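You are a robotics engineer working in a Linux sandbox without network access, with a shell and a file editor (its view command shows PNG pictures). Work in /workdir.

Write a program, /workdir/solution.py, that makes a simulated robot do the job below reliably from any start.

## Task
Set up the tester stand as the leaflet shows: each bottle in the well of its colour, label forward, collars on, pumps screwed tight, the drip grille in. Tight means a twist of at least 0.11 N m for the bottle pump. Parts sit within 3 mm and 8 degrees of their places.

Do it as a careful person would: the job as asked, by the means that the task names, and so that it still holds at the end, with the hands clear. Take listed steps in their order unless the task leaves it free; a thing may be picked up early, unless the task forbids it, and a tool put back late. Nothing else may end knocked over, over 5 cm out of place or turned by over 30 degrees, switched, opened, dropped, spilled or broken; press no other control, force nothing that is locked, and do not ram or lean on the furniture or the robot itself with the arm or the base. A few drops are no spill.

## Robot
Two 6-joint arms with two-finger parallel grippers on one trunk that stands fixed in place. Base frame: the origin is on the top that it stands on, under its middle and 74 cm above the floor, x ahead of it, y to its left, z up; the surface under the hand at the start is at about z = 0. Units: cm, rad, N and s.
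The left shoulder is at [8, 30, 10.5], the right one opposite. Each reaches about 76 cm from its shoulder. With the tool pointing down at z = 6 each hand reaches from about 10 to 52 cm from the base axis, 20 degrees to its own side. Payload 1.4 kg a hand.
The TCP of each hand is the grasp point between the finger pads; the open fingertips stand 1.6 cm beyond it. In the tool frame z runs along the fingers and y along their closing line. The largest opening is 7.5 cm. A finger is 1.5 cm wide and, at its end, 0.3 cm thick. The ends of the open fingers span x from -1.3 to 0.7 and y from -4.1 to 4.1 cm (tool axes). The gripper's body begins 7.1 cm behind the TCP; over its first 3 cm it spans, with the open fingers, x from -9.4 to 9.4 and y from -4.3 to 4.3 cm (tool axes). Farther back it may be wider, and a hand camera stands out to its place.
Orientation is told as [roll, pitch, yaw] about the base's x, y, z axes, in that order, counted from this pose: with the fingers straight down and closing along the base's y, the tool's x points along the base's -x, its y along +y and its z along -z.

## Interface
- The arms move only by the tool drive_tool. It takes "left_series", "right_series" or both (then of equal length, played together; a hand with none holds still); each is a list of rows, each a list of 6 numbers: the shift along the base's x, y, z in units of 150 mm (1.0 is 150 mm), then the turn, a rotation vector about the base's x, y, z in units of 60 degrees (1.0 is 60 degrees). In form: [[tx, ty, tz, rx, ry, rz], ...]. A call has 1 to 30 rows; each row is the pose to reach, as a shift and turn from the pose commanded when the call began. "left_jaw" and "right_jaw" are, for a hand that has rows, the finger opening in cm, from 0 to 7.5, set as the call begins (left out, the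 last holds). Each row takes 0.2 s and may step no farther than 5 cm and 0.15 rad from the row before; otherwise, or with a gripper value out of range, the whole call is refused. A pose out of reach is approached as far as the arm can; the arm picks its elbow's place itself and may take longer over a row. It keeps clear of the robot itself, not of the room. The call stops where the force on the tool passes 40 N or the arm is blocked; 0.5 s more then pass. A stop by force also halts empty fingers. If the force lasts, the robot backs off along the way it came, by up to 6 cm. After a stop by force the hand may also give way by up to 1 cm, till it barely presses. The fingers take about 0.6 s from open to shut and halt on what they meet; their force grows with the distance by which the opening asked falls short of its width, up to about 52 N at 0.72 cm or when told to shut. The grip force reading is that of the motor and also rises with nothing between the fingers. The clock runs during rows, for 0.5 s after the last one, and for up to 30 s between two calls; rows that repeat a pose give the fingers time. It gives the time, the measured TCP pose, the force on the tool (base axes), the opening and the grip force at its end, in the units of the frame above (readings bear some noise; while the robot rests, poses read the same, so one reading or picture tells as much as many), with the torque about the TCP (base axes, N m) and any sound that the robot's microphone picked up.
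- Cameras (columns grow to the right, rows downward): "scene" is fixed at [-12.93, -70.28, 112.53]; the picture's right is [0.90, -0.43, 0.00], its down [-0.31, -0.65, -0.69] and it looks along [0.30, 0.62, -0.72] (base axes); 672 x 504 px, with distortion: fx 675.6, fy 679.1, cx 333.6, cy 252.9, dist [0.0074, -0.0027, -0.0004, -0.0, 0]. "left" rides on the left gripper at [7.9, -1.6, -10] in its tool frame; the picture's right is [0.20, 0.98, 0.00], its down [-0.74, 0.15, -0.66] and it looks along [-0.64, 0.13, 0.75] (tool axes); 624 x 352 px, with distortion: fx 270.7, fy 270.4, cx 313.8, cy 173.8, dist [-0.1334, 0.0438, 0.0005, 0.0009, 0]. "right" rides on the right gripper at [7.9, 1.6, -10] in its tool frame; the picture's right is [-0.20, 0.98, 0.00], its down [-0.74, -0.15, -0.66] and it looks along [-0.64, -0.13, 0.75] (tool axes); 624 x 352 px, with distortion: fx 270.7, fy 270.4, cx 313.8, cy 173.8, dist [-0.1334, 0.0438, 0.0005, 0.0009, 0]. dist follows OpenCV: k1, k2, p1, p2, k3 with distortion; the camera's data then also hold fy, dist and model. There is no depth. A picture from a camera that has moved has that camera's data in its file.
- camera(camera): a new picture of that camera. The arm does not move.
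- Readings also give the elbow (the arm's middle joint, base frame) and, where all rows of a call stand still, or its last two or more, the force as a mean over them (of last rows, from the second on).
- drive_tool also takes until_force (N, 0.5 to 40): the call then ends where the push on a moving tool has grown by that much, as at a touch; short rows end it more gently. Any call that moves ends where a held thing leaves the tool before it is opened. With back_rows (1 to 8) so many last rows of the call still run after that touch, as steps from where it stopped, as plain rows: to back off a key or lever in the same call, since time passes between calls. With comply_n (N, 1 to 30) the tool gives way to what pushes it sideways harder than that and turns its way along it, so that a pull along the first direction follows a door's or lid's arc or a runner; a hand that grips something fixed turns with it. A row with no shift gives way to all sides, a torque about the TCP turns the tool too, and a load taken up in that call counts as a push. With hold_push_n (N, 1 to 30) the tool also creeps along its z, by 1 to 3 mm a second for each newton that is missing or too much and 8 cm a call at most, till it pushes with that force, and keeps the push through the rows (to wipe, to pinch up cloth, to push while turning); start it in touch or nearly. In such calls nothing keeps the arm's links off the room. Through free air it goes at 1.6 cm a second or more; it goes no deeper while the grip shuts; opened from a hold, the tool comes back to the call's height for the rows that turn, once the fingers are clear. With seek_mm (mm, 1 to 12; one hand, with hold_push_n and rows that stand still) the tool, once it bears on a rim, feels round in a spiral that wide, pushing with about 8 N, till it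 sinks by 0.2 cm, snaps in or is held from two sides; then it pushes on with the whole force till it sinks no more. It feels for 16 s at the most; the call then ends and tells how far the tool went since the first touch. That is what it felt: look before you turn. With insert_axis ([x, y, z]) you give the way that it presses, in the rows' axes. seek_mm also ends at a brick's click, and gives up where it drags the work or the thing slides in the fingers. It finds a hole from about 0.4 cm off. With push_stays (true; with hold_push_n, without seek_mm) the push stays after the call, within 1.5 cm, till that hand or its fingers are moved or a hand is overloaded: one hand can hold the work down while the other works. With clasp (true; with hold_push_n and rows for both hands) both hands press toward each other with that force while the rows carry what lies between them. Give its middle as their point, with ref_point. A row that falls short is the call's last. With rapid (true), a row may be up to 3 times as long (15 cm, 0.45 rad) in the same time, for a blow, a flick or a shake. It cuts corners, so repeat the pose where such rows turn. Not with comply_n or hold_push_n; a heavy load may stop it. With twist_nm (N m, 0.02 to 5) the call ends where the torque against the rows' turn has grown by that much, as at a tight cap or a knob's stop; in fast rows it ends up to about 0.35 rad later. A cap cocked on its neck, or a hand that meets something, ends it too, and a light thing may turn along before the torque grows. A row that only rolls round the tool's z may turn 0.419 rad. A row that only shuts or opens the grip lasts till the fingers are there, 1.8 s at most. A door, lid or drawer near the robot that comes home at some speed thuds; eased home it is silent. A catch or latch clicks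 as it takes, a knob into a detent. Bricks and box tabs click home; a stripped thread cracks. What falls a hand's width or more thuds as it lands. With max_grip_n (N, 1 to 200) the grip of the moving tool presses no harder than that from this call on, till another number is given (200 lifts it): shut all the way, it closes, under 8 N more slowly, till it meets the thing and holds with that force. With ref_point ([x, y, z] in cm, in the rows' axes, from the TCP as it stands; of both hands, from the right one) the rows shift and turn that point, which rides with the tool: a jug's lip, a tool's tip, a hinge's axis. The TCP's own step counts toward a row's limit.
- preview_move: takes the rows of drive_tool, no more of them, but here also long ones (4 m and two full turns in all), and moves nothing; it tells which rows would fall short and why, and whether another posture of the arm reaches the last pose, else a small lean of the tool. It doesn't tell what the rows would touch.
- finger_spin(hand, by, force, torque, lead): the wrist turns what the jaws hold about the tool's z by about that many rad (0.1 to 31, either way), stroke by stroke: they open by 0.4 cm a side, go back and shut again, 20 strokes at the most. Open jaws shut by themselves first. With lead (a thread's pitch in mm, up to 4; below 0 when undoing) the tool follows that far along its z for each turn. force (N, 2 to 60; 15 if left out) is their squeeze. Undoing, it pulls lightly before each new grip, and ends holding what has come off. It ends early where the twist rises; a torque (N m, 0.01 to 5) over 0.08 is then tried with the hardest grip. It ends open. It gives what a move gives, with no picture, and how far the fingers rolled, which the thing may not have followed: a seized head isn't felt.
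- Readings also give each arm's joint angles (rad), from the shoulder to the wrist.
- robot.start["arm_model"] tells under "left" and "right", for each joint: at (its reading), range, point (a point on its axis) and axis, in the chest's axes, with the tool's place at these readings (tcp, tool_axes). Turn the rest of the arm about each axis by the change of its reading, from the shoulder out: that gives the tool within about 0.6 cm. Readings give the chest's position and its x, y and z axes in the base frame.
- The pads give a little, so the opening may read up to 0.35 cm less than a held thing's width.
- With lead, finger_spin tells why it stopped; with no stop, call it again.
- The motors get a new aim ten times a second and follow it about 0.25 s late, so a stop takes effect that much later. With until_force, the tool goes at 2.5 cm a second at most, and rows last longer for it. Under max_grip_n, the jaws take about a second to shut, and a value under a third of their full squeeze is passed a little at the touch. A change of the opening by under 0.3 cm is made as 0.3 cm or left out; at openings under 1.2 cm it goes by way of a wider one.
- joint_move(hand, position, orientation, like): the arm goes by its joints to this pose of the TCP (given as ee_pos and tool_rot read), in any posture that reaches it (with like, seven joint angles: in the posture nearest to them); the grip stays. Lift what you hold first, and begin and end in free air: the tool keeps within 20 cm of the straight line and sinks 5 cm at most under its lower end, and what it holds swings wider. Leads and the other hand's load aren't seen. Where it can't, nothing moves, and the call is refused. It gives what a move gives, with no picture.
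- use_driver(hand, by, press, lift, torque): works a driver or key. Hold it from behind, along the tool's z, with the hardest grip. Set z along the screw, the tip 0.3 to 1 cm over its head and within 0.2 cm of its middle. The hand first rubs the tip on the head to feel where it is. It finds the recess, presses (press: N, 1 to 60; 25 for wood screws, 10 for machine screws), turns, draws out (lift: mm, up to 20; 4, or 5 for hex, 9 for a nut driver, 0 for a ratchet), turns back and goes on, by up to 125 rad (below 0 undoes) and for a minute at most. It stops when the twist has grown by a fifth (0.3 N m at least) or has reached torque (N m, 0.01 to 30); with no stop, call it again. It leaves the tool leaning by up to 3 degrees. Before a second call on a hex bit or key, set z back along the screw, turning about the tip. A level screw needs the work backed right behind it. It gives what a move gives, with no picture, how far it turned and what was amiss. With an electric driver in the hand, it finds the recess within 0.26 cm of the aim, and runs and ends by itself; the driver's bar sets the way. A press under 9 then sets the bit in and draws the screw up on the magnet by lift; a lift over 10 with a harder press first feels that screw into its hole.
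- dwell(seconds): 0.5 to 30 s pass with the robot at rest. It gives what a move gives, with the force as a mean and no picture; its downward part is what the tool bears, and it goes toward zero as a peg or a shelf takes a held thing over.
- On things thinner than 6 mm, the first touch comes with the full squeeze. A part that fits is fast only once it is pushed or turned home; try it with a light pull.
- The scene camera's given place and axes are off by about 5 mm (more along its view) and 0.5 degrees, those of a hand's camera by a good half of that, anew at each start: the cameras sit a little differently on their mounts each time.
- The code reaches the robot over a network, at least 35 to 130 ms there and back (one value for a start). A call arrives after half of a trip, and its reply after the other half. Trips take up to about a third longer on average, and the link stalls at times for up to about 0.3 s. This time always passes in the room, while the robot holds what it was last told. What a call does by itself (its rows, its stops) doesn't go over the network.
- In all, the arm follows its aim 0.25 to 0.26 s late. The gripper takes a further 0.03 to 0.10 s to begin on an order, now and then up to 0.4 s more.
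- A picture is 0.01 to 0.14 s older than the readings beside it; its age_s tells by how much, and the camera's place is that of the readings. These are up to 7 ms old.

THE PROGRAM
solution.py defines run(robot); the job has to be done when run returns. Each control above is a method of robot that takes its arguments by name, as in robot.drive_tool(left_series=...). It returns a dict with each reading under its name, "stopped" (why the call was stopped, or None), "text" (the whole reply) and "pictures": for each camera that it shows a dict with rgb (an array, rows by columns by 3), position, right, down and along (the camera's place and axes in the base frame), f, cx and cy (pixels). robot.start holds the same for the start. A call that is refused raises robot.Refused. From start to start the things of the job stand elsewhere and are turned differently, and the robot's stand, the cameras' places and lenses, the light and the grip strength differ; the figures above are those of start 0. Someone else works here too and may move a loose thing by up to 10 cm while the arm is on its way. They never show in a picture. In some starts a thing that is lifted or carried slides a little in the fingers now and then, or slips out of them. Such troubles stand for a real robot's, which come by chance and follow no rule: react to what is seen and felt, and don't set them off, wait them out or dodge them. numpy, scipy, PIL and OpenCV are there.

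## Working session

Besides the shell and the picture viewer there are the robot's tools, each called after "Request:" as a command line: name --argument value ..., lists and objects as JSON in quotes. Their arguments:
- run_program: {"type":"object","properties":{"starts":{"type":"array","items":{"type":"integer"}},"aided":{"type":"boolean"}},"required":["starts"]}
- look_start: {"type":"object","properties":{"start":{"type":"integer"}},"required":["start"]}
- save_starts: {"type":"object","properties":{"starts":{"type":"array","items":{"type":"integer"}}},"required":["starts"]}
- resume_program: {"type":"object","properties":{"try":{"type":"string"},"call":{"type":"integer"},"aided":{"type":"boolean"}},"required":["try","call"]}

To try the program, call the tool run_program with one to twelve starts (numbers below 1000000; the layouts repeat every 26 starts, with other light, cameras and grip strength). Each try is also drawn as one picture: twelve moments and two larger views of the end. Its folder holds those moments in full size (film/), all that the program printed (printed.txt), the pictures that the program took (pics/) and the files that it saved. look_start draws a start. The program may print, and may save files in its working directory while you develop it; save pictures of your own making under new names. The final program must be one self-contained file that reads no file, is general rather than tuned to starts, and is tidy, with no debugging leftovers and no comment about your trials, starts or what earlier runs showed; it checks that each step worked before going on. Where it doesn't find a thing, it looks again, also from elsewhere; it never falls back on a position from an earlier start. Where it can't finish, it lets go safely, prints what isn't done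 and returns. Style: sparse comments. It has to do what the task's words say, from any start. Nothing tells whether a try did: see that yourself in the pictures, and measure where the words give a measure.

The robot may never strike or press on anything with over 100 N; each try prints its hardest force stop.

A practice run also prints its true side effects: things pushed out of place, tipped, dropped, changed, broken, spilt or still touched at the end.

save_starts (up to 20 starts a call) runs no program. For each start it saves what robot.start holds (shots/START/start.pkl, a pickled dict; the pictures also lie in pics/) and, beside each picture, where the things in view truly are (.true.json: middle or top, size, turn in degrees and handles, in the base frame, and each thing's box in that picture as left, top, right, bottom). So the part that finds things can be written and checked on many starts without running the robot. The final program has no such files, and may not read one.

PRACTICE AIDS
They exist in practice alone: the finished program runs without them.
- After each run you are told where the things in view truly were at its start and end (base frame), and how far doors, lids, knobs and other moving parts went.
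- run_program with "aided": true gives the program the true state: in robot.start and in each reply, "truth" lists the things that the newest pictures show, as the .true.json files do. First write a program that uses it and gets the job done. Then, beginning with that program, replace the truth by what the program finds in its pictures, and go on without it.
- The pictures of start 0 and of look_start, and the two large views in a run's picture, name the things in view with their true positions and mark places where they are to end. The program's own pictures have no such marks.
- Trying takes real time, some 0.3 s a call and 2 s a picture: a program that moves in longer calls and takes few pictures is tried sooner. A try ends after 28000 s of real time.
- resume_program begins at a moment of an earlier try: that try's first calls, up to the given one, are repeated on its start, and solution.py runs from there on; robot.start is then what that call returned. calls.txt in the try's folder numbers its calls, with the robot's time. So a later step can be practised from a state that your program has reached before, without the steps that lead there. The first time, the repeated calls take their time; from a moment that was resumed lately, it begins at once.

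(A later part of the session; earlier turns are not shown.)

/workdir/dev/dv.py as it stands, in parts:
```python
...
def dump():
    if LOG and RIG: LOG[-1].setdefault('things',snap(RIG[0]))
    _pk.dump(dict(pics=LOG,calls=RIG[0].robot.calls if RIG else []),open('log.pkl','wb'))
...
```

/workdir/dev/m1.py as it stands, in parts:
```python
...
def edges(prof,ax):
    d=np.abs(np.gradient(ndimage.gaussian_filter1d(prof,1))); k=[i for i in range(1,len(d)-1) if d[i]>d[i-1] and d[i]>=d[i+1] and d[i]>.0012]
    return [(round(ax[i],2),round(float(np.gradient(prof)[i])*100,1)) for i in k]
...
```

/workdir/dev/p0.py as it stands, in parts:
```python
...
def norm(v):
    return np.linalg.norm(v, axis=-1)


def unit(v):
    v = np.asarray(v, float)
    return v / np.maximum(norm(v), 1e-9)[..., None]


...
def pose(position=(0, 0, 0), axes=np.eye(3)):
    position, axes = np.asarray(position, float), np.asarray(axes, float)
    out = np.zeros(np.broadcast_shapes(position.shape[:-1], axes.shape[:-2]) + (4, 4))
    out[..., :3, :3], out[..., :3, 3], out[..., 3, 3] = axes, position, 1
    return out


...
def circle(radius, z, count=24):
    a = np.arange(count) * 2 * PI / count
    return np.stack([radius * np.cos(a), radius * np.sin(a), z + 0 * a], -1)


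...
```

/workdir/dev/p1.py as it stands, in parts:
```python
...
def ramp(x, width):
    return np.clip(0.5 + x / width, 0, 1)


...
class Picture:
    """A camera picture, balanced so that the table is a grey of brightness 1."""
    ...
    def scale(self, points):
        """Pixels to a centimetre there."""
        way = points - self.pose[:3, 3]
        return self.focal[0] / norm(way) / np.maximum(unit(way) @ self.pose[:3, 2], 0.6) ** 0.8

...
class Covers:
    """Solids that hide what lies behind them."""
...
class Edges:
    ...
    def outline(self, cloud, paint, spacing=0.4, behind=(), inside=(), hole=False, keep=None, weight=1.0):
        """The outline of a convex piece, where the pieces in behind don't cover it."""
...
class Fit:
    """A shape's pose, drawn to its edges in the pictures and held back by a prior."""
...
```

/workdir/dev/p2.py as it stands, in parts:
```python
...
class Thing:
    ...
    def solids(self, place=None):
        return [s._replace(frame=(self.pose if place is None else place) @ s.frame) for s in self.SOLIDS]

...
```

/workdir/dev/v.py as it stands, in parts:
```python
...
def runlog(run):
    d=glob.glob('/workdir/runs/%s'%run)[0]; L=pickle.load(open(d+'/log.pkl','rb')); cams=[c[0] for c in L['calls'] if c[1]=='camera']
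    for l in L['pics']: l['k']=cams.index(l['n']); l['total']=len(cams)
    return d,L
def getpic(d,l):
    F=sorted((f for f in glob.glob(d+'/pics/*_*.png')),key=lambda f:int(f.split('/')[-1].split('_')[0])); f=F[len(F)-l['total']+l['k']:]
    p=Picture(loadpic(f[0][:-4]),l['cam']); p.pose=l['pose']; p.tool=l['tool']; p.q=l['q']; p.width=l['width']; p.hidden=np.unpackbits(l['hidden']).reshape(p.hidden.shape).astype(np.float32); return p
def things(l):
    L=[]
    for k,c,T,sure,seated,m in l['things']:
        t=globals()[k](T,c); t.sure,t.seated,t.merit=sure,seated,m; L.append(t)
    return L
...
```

```bash
cd /workdir/runs; ls; grep -c . 018_start*/out.txt; grep -n TROUBLE 018_start6/out.txt 018_start1/out.txt 018_start4/out.txt 018_start9/out.txt | cut -c1-130
```

```text
003_start4
004_start4
005_start1
005_start17
005_start2
005_start24
006_start4
007_start16
007_start4
008_start4
009_start4
010_start4
011_start1
011_start4
012_start1
012_start4
013_start4
014_start1
014_start4
015_start2
015_start6
015_start8
016_start4
016_start6
017_start4
018_start1
018_start2
018_start4
018_start6
018_start8
018_start9
018_start1/out.txt:151
018_start2/out.txt:75
018_start4/out.txt:147
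018_start6/out.txt:209
018_start8/out.txt:201
018_start9/out.txt:233
018_start6/out.txt:32:#139 TROUBLE the green bottle has slid in the fingers
018_start6/out.txt:51:#194 TROUBLE the green bottle doesn't go in
018_start6/out.txt:97:#346 TROUBLE the left arm finds no free way
018_start6/out.txt:100:#347 TROUBLE the left arm finds no free way
018_start6/out.txt:111:#388 TROUBLE the fingers closed to 0.0 cm on the collar
018_start6/out.txt:185:#771 TROUBLE the right arm finds no free way
018_start6/out.txt:187:#772 TROUBLE the right arm finds no free way
018_start6/out.txt:189:#773 TROUBLE the right arm finds no free way
018_start6/out.txt:191:#773 TROUBLE the right arm finds no free way
018_start6/out.txt:193:#773 TROUBLE the right arm finds no free way
018_start6/out.txt:195:#773 TROUBLE the right arm finds no free way
018_start6/out.txt:199:#792 TROUBLE the pump is not seen on its bottle
018_start1/out.txt:25:#98 TROUBLE the orange bottle is not seen where it was
018_start1/out.txt:70:#237 TROUBLE the collar can't be taken as planned
018_start4/out.txt:12:#81 TROUBLE the blue bottle is not seen where it was
018_start4/out.txt:68:#267 TROUBLE the collar can't be taken as planned
018_start4/out.txt:121:#556 TROUBLE no pump can be taken
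018_start4/out.txt:128:#567 TROUBLE the pump has slid in the fingers
018_start9/out.txt:50:#204 TROUBLE the fingers closed to 0.0 cm on the collar
018_start9/out.txt:74:#299 TROUBLE no collar can be taken
018_start9/out.txt:80:#313 TROUBLE the pump has slid in the fingers
018_start9/out.txt:87:#324 TROUBLE no collar can be taken
018_start9/out.txt:90:#326 TROUBLE no collar can be taken
018_start9/out.txt:93:#328 TROUBLE no collar can be taken
018_start9/out.txt:120:#455 TROUBLE the pump is not seen where it was
018_start9/out.txt:138:#536 TROUBLE the pump is not seen where it was
018_start9/out.txt:167:#667 TROUBLE no pump can be taken
018_start9/out.txt:170:#683 TROUBLE no pump can be taken
018_start9/out.txt:172:#719 TROUBLE no pump can be taken
018_start9/out.txt:174:#741 TROUBLE no pump can be taken
018_start9/out.txt:177:#745 TROUBLE no pump can be taken
018_start9/out.txt:180:#747 TROUBLE no pump can be taken
018_start9/out.txt:183:#766 TROUBLE no pump can be taken
018_start9/out.txt:186:#790 TROUBLE no pump can be taken
018_start9/out.txt:189:#808 TROUBLE no pump can be taken
018_start9/out.txt:192:#814 TROUBLE no pump can be taken
018_start9/out.txt:195:#818 TROUBLE no pump can be taken
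018_start9/out.txt:198:#834 TROUBLE no pump can be taken
018_start9/out.txt:201:#853 TROUBLE no pump can be taken
018_start9/out.txt:204:#868 TROUBLE no pump can be taken
018_start9/out.txt:207:#872 TROUBLE no pump can be taken
018_start9/out.txt:210:#876 TROUBLE no pump can be taken
018_start9/out.txt:213:#892 TROUBLE no pump can be taken
018_start9/out.txt:216:#898 TROUBLE no pump can be taken
018_start9/out.txt:219:#916 TROUBLE no pump can be taken
018_start9/out.txt:221:#947 TROUBLE no pump can be taken
018_start9/out.txt:223:#975 TROUBLE no pump can be taken
018_start9/out.txt:226:#993 TROUBLE no pump can be taken
018_start9/out.txt:229:#1013 TROUBLE no pump can be taken
018_start9/out.txt:232:#1031 TROUBLE no pump can be taken
```

```bash
cd /workdir/dev; sed -n '24,52p;92,112p;178,209p' ../runs/018_start6/out.txt | cut -c1-150; python v.py 018_start9 1.3 667 683 719 745
```

```text
#125   sink 0.2 True (0.03 0.02 0.39|-0.1 0.1 -0.1) [-0.6, 0.2, -0.8]
#126   sink -0.3 True (-0.14 0.00 -0.02|0.1 0.0 0.0) [-0.6, 0.3, 1.1]
#129   CONFIRM blue bottle True q 0.93 [ 0.23 -0.27 -0.07] dz 0.08
#129 PICK green bottle left cost 8.5 lean 80 open 4.6 FINAL [67. 36.  0.] t 212
#137   held w 2.14 q 0.72 (0.12 -0.01 0.25|0.9 -1.6 0.4)
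#137 PUT green bottle left cost 1.1 lean 82 open 4.5 FINAL t 225
#139   load True q 0.80 (0.49 0.62 0.30|0.9 -0.9 -6.3)
the green bottle has slid in the fingers
#139 TROUBLE the green bottle has slid in the fingers
#139 PUT green bottle left cost 0.4 lean 80 open 4.5 FINAL t 231
#143   hover (-0.00 -0.13 0.05|-0.4 0.0 0.4)  err (-0.00 0.00 0.00|-0.0 -0.0 0.0)
#144   sink 0.2 False (-0.27 0.46 2.53|1.9 1.0 -0.4) [-0.1, -0.1, 1.9]
#149   hover (0.13 -0.05 -0.10|-0.5 -0.1 0.0)  err (-0.00 0.00 0.00|0.0 -0.0 0.0)
#150   sink 0.2 False (-0.04 0.39 2.34|1.8 0.9 -0.9) [-0.4, -1.2, 2.4]
#154   hover (-0.03 -0.05 0.01|-0.1 0.2 -0.1)  err (-0.00 0.00 0.00|-0.0 -0.0 -0.0)
#155   sink 0.2 False (0.08 0.24 2.27|1.0 0.1 -0.4) [-0.3, -0.9, 1.4]
#160   hover (0.06 -0.06 -0.06|-0.2 -0.2 -0.0)  err (-0.00 0.00 0.00|0.0 -0.0 -0.0)
#161   sink 0.2 False (-0.31 0.63 2.56|1.9 0.9 -0.5) [-0.1, 0.3, 3.3]
#168   hover (0.02 0.07 0.04|0.1 0.2 -0.1)  err (-0.00 -0.00 0.00|0.0 -0.0 -0.0)
#169   sink 0.2 False (-0.14 0.55 2.54|1.7 0.6 -0.8) [-0.4, 0.8, 3.0]
#173   hover (0.03 0.08 -0.06|-0.3 -0.3 -0.0)  err (-0.00 -0.00 0.00|-0.0 -0.0 -0.0)
#174   sink 0.2 False (-0.26 0.44 2.39|1.7 1.0 -0.5) [0.0, -0.3, 1.2]
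#179   hover (-0.02 0.01 0.08|-0.0 0.2 -0.2)  err (-0.00 0.00 0.00|0.0 -0.0 -0.0)
#180   sink 0.2 False (0.00 0.14 2.15|0.4 -0.4 0.1) [-1.2, 1.2, 0.7]
#192   hover (-0.01 0.03 0.08|0.0 0.1 -0.1)  err (-0.00 0.00 0.00|0.0 0.0 -0.0)
#193   sink 0.2 False (-0.05 0.33 2.56|1.2 0.2 0.0) [-0.9, 0.2, 2.3]
the green bottle doesn't go in
#194 TROUBLE the green bottle doesn't go in
#194 PUT green bottle left cost 4.0 lean 82 open 4.5 spot [-33. -24.] t 275
#338   held w 3.34 q 0.84 (-0.09 0.04 -0.21|-0.1 0.4 -0.0)
#338 PUT collar right cost 5.7 lean -10 open 5.7 spot [ 35. -31.] t 466
#341   sink -0.8 False (0.24 -0.09 1.87|0.5 -0.3 -0.4) [-1.1, 1.9, 0.3]
#344 PICK collar left cost 4.8 lean -20 open 5.9 FINAL [-7. 12.  1.] t 476
the left arm finds no free way
#346 TROUBLE the left arm finds no free way
#347 PICK collar left cost 6.9 lean -20 open 5.9 FINAL [-7. 12.  1.] t 493
the left arm finds no free way
#347 TROUBLE the left arm finds no free way
#348 PICK collar left cost 9.3 lean 20 open 5.9 FINAL [-7. 12.  1.] t 500
#356   held w 3.44 q 0.72 (-0.06 -0.02 0.07|-0.0 0.6 -0.1)
#356 PUT collar left cost 0.6 lean 19 open 5.8 FINAL t 517
#370   hover (-0.02 -0.02 -0.02|0.0 -0.3 0.0)  err (0.14 0.11 0.02|0.0 0.0 0.0)
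#371   sink 1.6 True (0.05 -0.10 1.76|-0.4 0.1 0.1) [3.3, -0.6, 1.9]
#373   sink 0.2 True (0.04 -0.02 0.33|0.1 0.2 0.0) [2.2, -1.7, 0.4]
#376   CONFIRM collar True q 0.85 [-0.1  -0.04  0.11] dz 0.13
#376 PICK collar left cost 9.6 lean -20 open 4.6 FINAL [14. 25. -0.] t 539
#388   doubt collar [14. 25.  0.]
the fingers closed to 0.0 cm on the collar
#388 TROUBLE the fingers closed to 0.0 cm on the collar
#392 PICK collar left cost 7.8 lean -30 open 5.9 FINAL [14. 24. -0.] t 566
#738   sink 4.8 False (-0.01 0.20 7.76|-0.3 0.6 -0.4) [0.9, 3.7, 0.7]
#744   hover (0.11 -0.10 -0.21|0.3 0.3 0.0) S err (-0.11 -0.10 -0.22|0.1 0.1 -0.0)
#747   sink 4.8 True (0.02 0.07 5.16|0.5 -0.3 -0.1) [-0.1, 3.5, 0.3]
#767   hover (0.05 -0.12 -0.16|-0.1 0.1 0.2) S err (-0.02 -0.26 -0.20|0.3 0.1 -0.2)
#768   sink -0.2 True (0.09 -0.11 0.30|-0.2 0.3 0.0) [-1.2, 0.8, 1.5]
#771   CONFIRM pump True q 0.49 [-0.09 -0.06  0.31] dz 0.32
the right arm finds no free way
#771 TROUBLE the right arm finds no free way
the right arm finds no free way
#772 TROUBLE the right arm finds no free way
the right arm finds no free way
#773 TROUBLE the right arm finds no free way
the right arm finds no free way
#773 TROUBLE the right arm finds no free way
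the right arm finds no free way
#773 TROUBLE the right arm finds no free way
the right arm finds no free way
#773 TROUBLE the right arm finds no free way
#783   turn r -713 0.15 False wound 51 seen -112 TRUE [39.9, 8.7, 9.9] yaw 83.0 tilt 0
#790   turn r -662 0.15 False wound 56 seen -116 TRUE [39.9, 8.6, 9.9] yaw 78.0 tilt 0
the pump is not seen on its bottle
#792 TROUBLE the pump is not seen on its bottle
#803   turn l -657 0.15 False wound 344 seen -45 TRUE [38.7, 8.2, 9.8] yaw -42.0 tilt 0
#810   turn l -368 0.15 False wound 503 seen 156 TRUE [39.4, 9.4, 9.6] yaw 159.0 tilt 0
#818   turn l -210 0.15 False wound 659 seen -0 TRUE [39.2, 8.0, 9.5] yaw 1.0 tilt 0
#825   turn l -53 0.15 False wound 714 seen -55 TRUE [38.6, 8.3, 9.5] yaw -52.0 tilt 0
#834   turn l -52 0.25 False wound 765 seen -106 TRUE [38.5, 8.9, 9.4] yaw -103.0 tilt 0
#842   turn l -180 0.15 True wound 889 seen 130 TRUE [39.7, 9.2, 9.3] yaw 131.0 tilt 0
#850   turn l -52 0.25 True wound 893 seen 126 TRUE [39.8, 9.2, 9.3] yaw 127.0 tilt 0
#859   turn l -52 0.25 True wound 894 seen 126 TRUE [39.7, 9.2, 9.3] yaw 127.0 tilt 0
#867   turn l -52 0.25 True wound 894 seen 125 TRUE [39.7, 9.2, 9.3] yaw 126.0 tilt 0
#869 END 1336.9 []
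```

View /tmp/a.png

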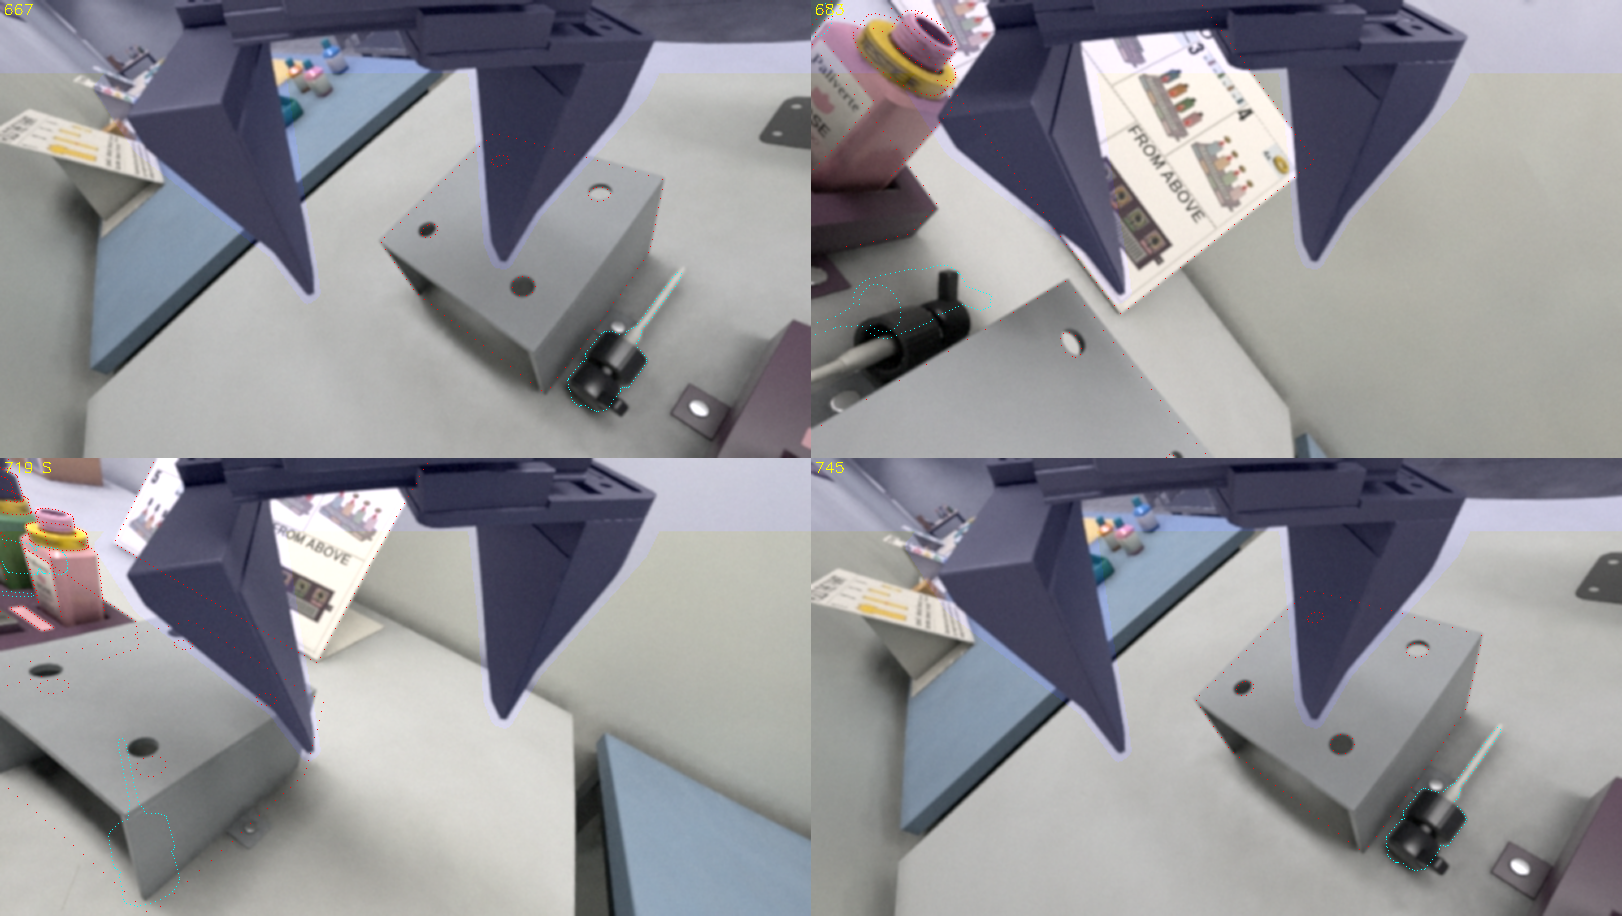

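```bash
cd /workdir/dev; sed -n '74,93p;116,123p;134,146p' ../runs/018_start9/out.txt | cut -c1-130; python v.py 018_start9 1.3 322 455 536 555
```

```text
#299 TROUBLE no collar can be taken
#299 PICK pump right cost 9.5 lean -90 open 5.4 spot [ 40. -21.] [ 22. -34.   1.] t 480
#311   held w 2.96 q 0.72 (-0.00 0.12 -0.27|2.5 -0.6 -0.2)
#311 PUT pump right cost 4.2 lean -89 open 5.4 spot [ 47. -17.] t 499
#313   load True q 0.65 (-0.24 0.01 0.16|-6.2 1.4 -6.3)
the pump has slid in the fingers
#313 TROUBLE the pump has slid in the fingers
#313 PUT pump right cost 5.8 lean -83 open 4.1 spot [-23. -20.] t 506
#316   load True q 0.58 (-0.01 0.06 -0.02|-0.1 -0.4 -3.8)
#319   sink -0.8 False (0.33 0.57 -0.01|0.8 -0.3 1.0) [-1.7, -1.0, 9.1]
#322   doubt pump [14.  6.  2.]
#322   doubt pump [14.  6.  2.]
no collar can be taken
#324 TROUBLE no collar can be taken
#324   doubt collar [ 39. -35.  -1.]
no collar can be taken
#326 TROUBLE no collar can be taken
#326   doubt collar [ 38. -35.  -0.]
no collar can be taken
#328 TROUBLE no collar can be taken
#451   turn r -52 0.25 True wound 731 seen 169 TRUE [36.6, -4.0, 9.3] yaw 168.0 tilt 0
#452 PICK pump left cost 6.4 lean 82 open 5.4 FINAL [15.  6.  2.] t 748
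#455   doubt pump [15.  6.  2.]
the pump is not seen where it was
#455 TROUBLE the pump is not seen where it was
#459 PICK pump left cost 8.6 lean 82 open 5.4 FINAL [15.  6.  2.] t 768
#467   held w 2.96 q 0.72 (0.07 -0.05 0.07|-1.0 0.5 0.0)
#467 PUT pump left cost 0.2 lean 82 open 5.4 FINAL t 780
#531   turn r -52 0.25 True wound 728 seen 143 TRUE [36.9, -12.3, 9.3] yaw 143.0 tilt 0
#532 PICK pump right cost 9.6 lean -90 open 5.4 spot [ -9. -19.] [ 46. -48.   2.] t 907
#536   doubt pump [ 45. -47.   1.]
the pump is not seen where it was
#536 TROUBLE the pump is not seen where it was
#540 PICK pump right cost 12.1 lean -90 open 5.4 spot [-18. -13.] [ 45. -48.   1.] t 925
#549   load True q 0.54 (-0.02 0.26 0.29|5.9 -0.3 5.9)
#549   held w 3.00 q 0.54 (-0.38 -0.02 0.17|-5.6 5.3 -1.7)
#549 PUT pump right cost 4.1 lean -84 open 5.4 spot [-21. -15.] t 938
#552   sink -0.8 False (-0.32 2.29 -0.62|1.4 0.2 -0.3) [1.3, 1.6, 0.8]
#555   doubt pump [18.  5.  2.]
#555   doubt pump [18.  5.  2.]
#559 PICK pump left cost 5.7 lean 73 open 5.4 FINAL [21.  4.  2.] t 961
```

View /tmp/a.png

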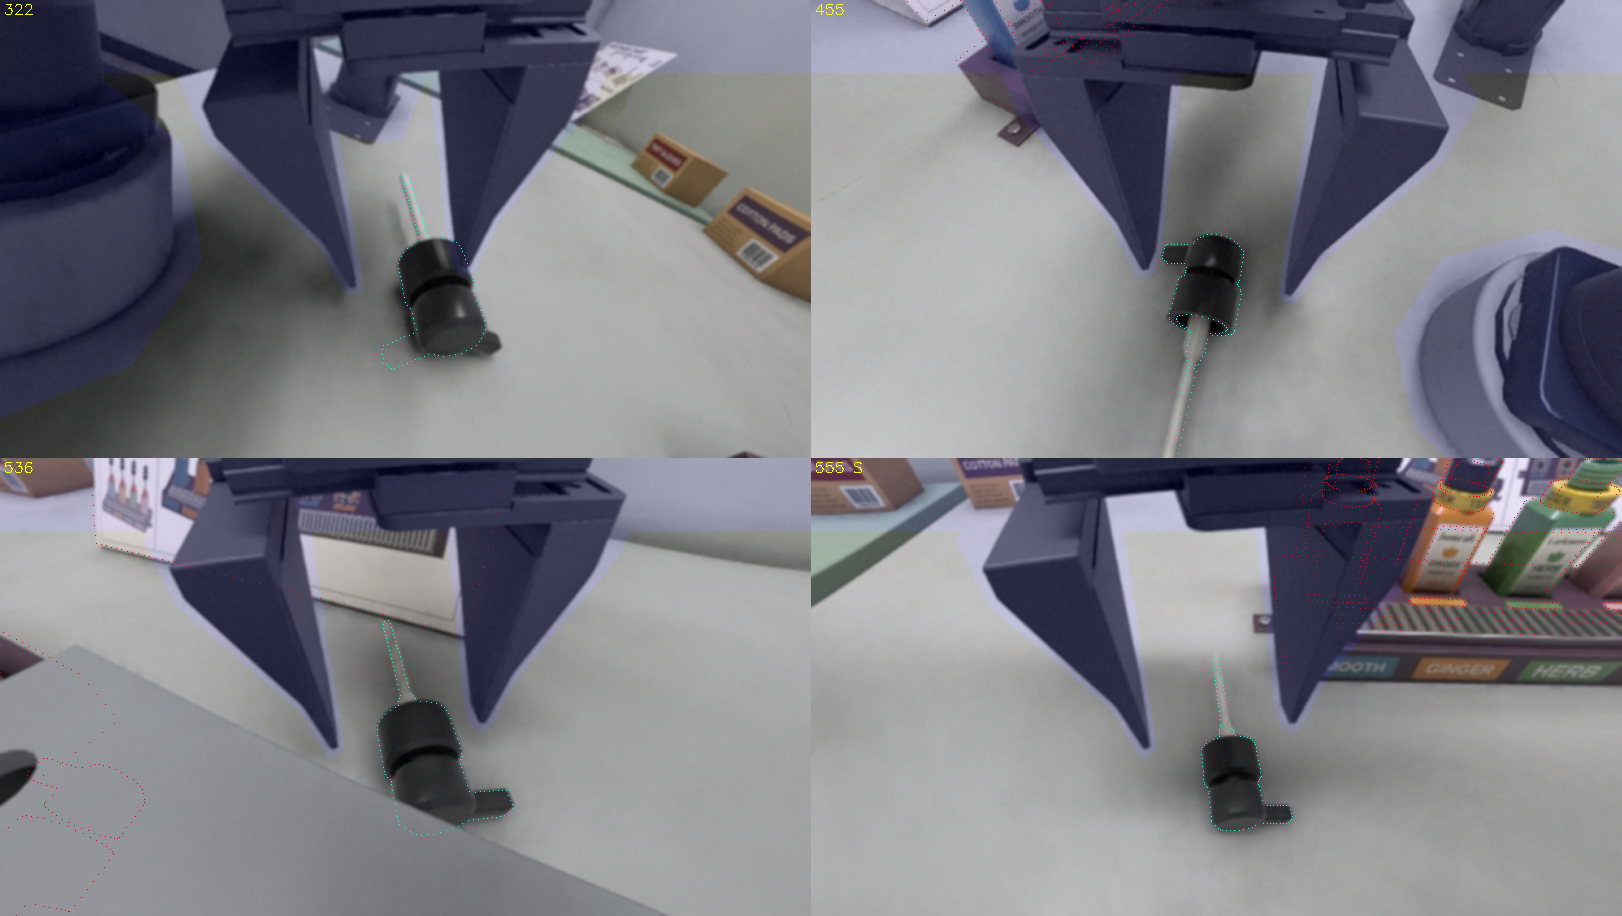

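```bash
cd /workdir/dev; cat > h1.py <<'E'
from v import *
import lib
old=Picture.classify
def cl(self,paint):
    if paint=='thin':
        l=np.log(self.light+.05); b=cv2.medianBlur(np.clip(128+80*l,0,255).astype(np.uint8),31).astype(np.float32)
        return ramp(np.abs(l-(b-128)/80)-0.05,0.08)
    return old(self,paint)
Picture.classify=cl
def mk(paint,w):
    def draw(s,edges):
        edges.outline(s.CAP,"black",.25,behind=[s.HEAD,s.HOUSING,s.SPOUT]); edges.outline(s.HEAD,"black",.25,behind=[s.CAP,s.SPOUT]); edges.outline(s.SPOUT,"black",.2,behind=[s.HEAD,s.CAP])
        edges.outline(s.TUBE,paint,.3,behind=[s.CAP,s.HEAD,s.HOUSING],weight=w); edges.outline(s.HOUSING,paint,.2,behind=[s.CAP,s.HEAD,s.TUBE],weight=w)
        if unit(edges.eye)[2]<-.25 and norm(edges.eye)<25: edges.outline(circle(1.2,0),"shade",.25,behind=[s.HOUSING])
    return draw
R=[]
for run in ['018_start9','018_start8','018_start6','018_start1','018_start4']:
    d,L=runlog(run)
    for l in L['pics']:
        if l['cam']=='scene' or 'things' not in l: continue
        th=things(l); P=[t for t in th if isinstance(t,Pump) and not t.seated and t.pose[2,3]<4 and norm(t.centre-l['pose'][:3,3])<24]
        if not P: continue
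        p=getpic(d,l)
        for t in P:
            cv=Covers([s for o in th if o is not t and o.sure for s in o.solids()]); row=[]
            for paint,w in (('white',1),('thin',1),('thin',.5),('white',.3)):
                f=Fit(lambda e:mk(paint,w)(t,e),t.pose,[p],t.SPREAD,(5,3,2,2),covers=cv); row.append(f.quality)
            if f.share>.5: R.append([l['n'],p.scale(t.centre),t.sure]+row)
R=np.array(R); print(len(R)); print(np.percentile(R[:,3:],[5,15,30,50,80],axis=0).round(2)); print(R[np.argsort(R[:,3])[:16]].round(2))
E
time python h1.py
```

```text
164
[[0.02 0.05 0.05 0.02]
 [0.19 0.16 0.16 0.17]
 [0.42 0.34 0.36 0.4 ]
 [0.54 0.5  0.54 0.55]
 [0.69 0.62 0.66 0.7 ]]
[[ 829.     12.49    0.      0.      0.      0.      0.  ]
 [ 920.     12.96    0.      0.      0.      0.      0.  ]
 [ 785.     12.23    0.      0.      0.      0.      0.  ]
 [1002.     13.46    0.      0.      0.      0.      0.  ]
 [ 633.     17.79    0.      0.      0.      0.      0.  ]
 [ 625.     14.12    0.      0.      0.      0.      0.  ]
 [ 651.     15.05    0.      0.      0.      0.      0.  ]
 [ 979.     13.5     0.      0.      0.1     0.09    0.11]
 [ 954.     12.85    0.      0.02    0.17    0.11    0.02]
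 [ 954.     14.68    0.      0.03    0.02    0.02    0.04]
 [1026.     13.79    0.      0.04    0.05    0.06    0.05]
 [ 423.     14.98    0.      0.05    0.05    0.06    0.07]
 [ 812.     13.49    0.      0.05    0.05    0.06    0.01]
 [ 887.     14.59    0.      0.05    0.15    0.09    0.03]
 [ 683.     15.38    0.      0.08    0.09    0.09    0.09]
 [ 981.     14.08    0.      0.08    0.08    0.05    0.09]]
real	0m47.012s
user	0m46.646s
sys	0m0.239s
```

```bash
cd /workdir/dev; cat > h1.py <<'E'
from v import *
old=Picture.classify
def cl(self,paint):
    hue,sat=self.chroma
    if paint=='thin':
        l=np.log(self.light+.05); b=cv2.medianBlur(np.clip(128+80*l,0,255).astype(np.uint8),31).astype(np.float32)
        return ramp(np.abs(l-(b-128)/80)-0.05,0.08)
    if paint=='ink': return np.maximum(-1.5*np.log(self.light+.05)-.25,0)*ramp(.25-sat,.14)
    if paint=='ink2': return np.maximum(-2*np.log(self.light+.05)-.5,0)*ramp(.3-sat,.14)
    if paint=='w2':
        floor=cv2.morphologyEx(self.light,cv2.MORPH_OPEN,np.ones((21,21))); return ramp(self.light/(floor+.01)-1.1,.16)*ramp(self.light-.55,.3)*ramp(.16-sat,.1)
    return old(self,paint)
Picture.classify=cl
def mk(b,paint,w):
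    def draw(s,edges):
        edges.outline(s.CAP,b,.25,behind=[s.HEAD,s.HOUSING,s.SPOUT]); edges.outline(s.HEAD,b,.25,behind=[s.CAP,s.SPOUT]); edges.outline(s.SPOUT,b,.2,behind=[s.HEAD,s.CAP])
        edges.outline(s.TUBE,paint,.3,behind=[s.CAP,s.HEAD,s.HOUSING],weight=w); edges.outline(s.HOUSING,paint,.2,behind=[s.CAP,s.HEAD,s.TUBE],weight=w)
        if unit(edges.eye)[2]<-.25 and norm(edges.eye)<25: edges.outline(circle(1.2,0),"shade",.25,behind=[s.HOUSING])
    return draw
R=[]; V=[('black','white',1),('ink','white',1),('ink2','white',1),('ink','w2',1),('ink','w2',.5),('ink2','w2',.5),('ink','w2',.001)]
for run in ['018_start9','018_start8','018_start6','018_start1','018_start4']:
    d,L=runlog(run)
    for l in L['pics']:
        if l['cam']=='scene' or 'things' not in l: continue
        th=things(l); P=[t for t in th if isinstance(t,Pump) and not t.seated and t.pose[2,3]<4 and norm(t.centre-l['pose'][:3,3])<30]
        if not P: continue
        p=getpic(d,l); T=np.array([t['centre'] for t in l['truth'] or [] if 'pump' in t['name']]+[[0,0,99]])
        for t in P:
            cv=Covers([s for o in th if o is not t and o.sure for s in o.solids()]); row=[]
            for v in V:
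                f=Fit(lambda e:mk(*v)(t,e),t.pose,[p],t.SPREAD,(5,3,2,2),covers=cv); row.append(f.quality)
            if f.share>.5: R.append([l['n'],p.scale(t.centre),norm(T-t.centre).min()]+row)
R=np.array(R); pickle.dump(R,open('/tmp/R.pkl','wb'))
for name,m in (('true',R[:,2]<3),('false',R[:,2]>5)): print(name,m.sum()); print(np.percentile(R[m,3:],[5,15,30,50,80,95],axis=0).round(2))
print(R[np.isin(R[:,0],[455,536,555,322])].round(2))
E
time python h1.py
```

```text
true 260
[[0.22 0.33 0.35 0.34 0.35 0.36 0.33]
 [0.38 0.51 0.51 0.53 0.52 0.53 0.52]
 [0.5  0.61 0.62 0.64 0.65 0.66 0.65]
 [0.61 0.72 0.73 0.75 0.76 0.77 0.78]
 [0.76 0.84 0.84 0.85 0.86 0.87 0.88]
 [0.87 0.92 0.93 0.93 0.93 0.93 0.94]]
false 59
[[0.   0.   0.   0.   0.   0.   0.  ]
 [0.   0.   0.   0.   0.   0.   0.  ]
 [0.03 0.02 0.03 0.02 0.02 0.04 0.01]
 [0.11 0.11 0.11 0.12 0.12 0.14 0.14]
 [0.24 0.31 0.31 0.31 0.32 0.36 0.36]
 [0.43 0.49 0.49 0.5  0.53 0.51 0.53]]
[[322.    17.25   2.24   0.42   0.51   0.51   0.52   0.51   0.52   0.54]
 [455.    16.42   2.12   0.38   0.63   0.63   0.77   0.75   0.76   0.75]
 [536.    19.26   2.59   0.41   0.49   0.49   0.77   0.84   0.84   0.96]
 [555.    14.06   2.7    0.56   0.63   0.64   0.8    0.79   0.8    0.79]
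 [455.    18.19   2.02   0.6    0.7    0.71   0.75   0.78   0.79   0.88]]
real	2m29.712s
user	2m29.203s
sys	0m0.354s
```

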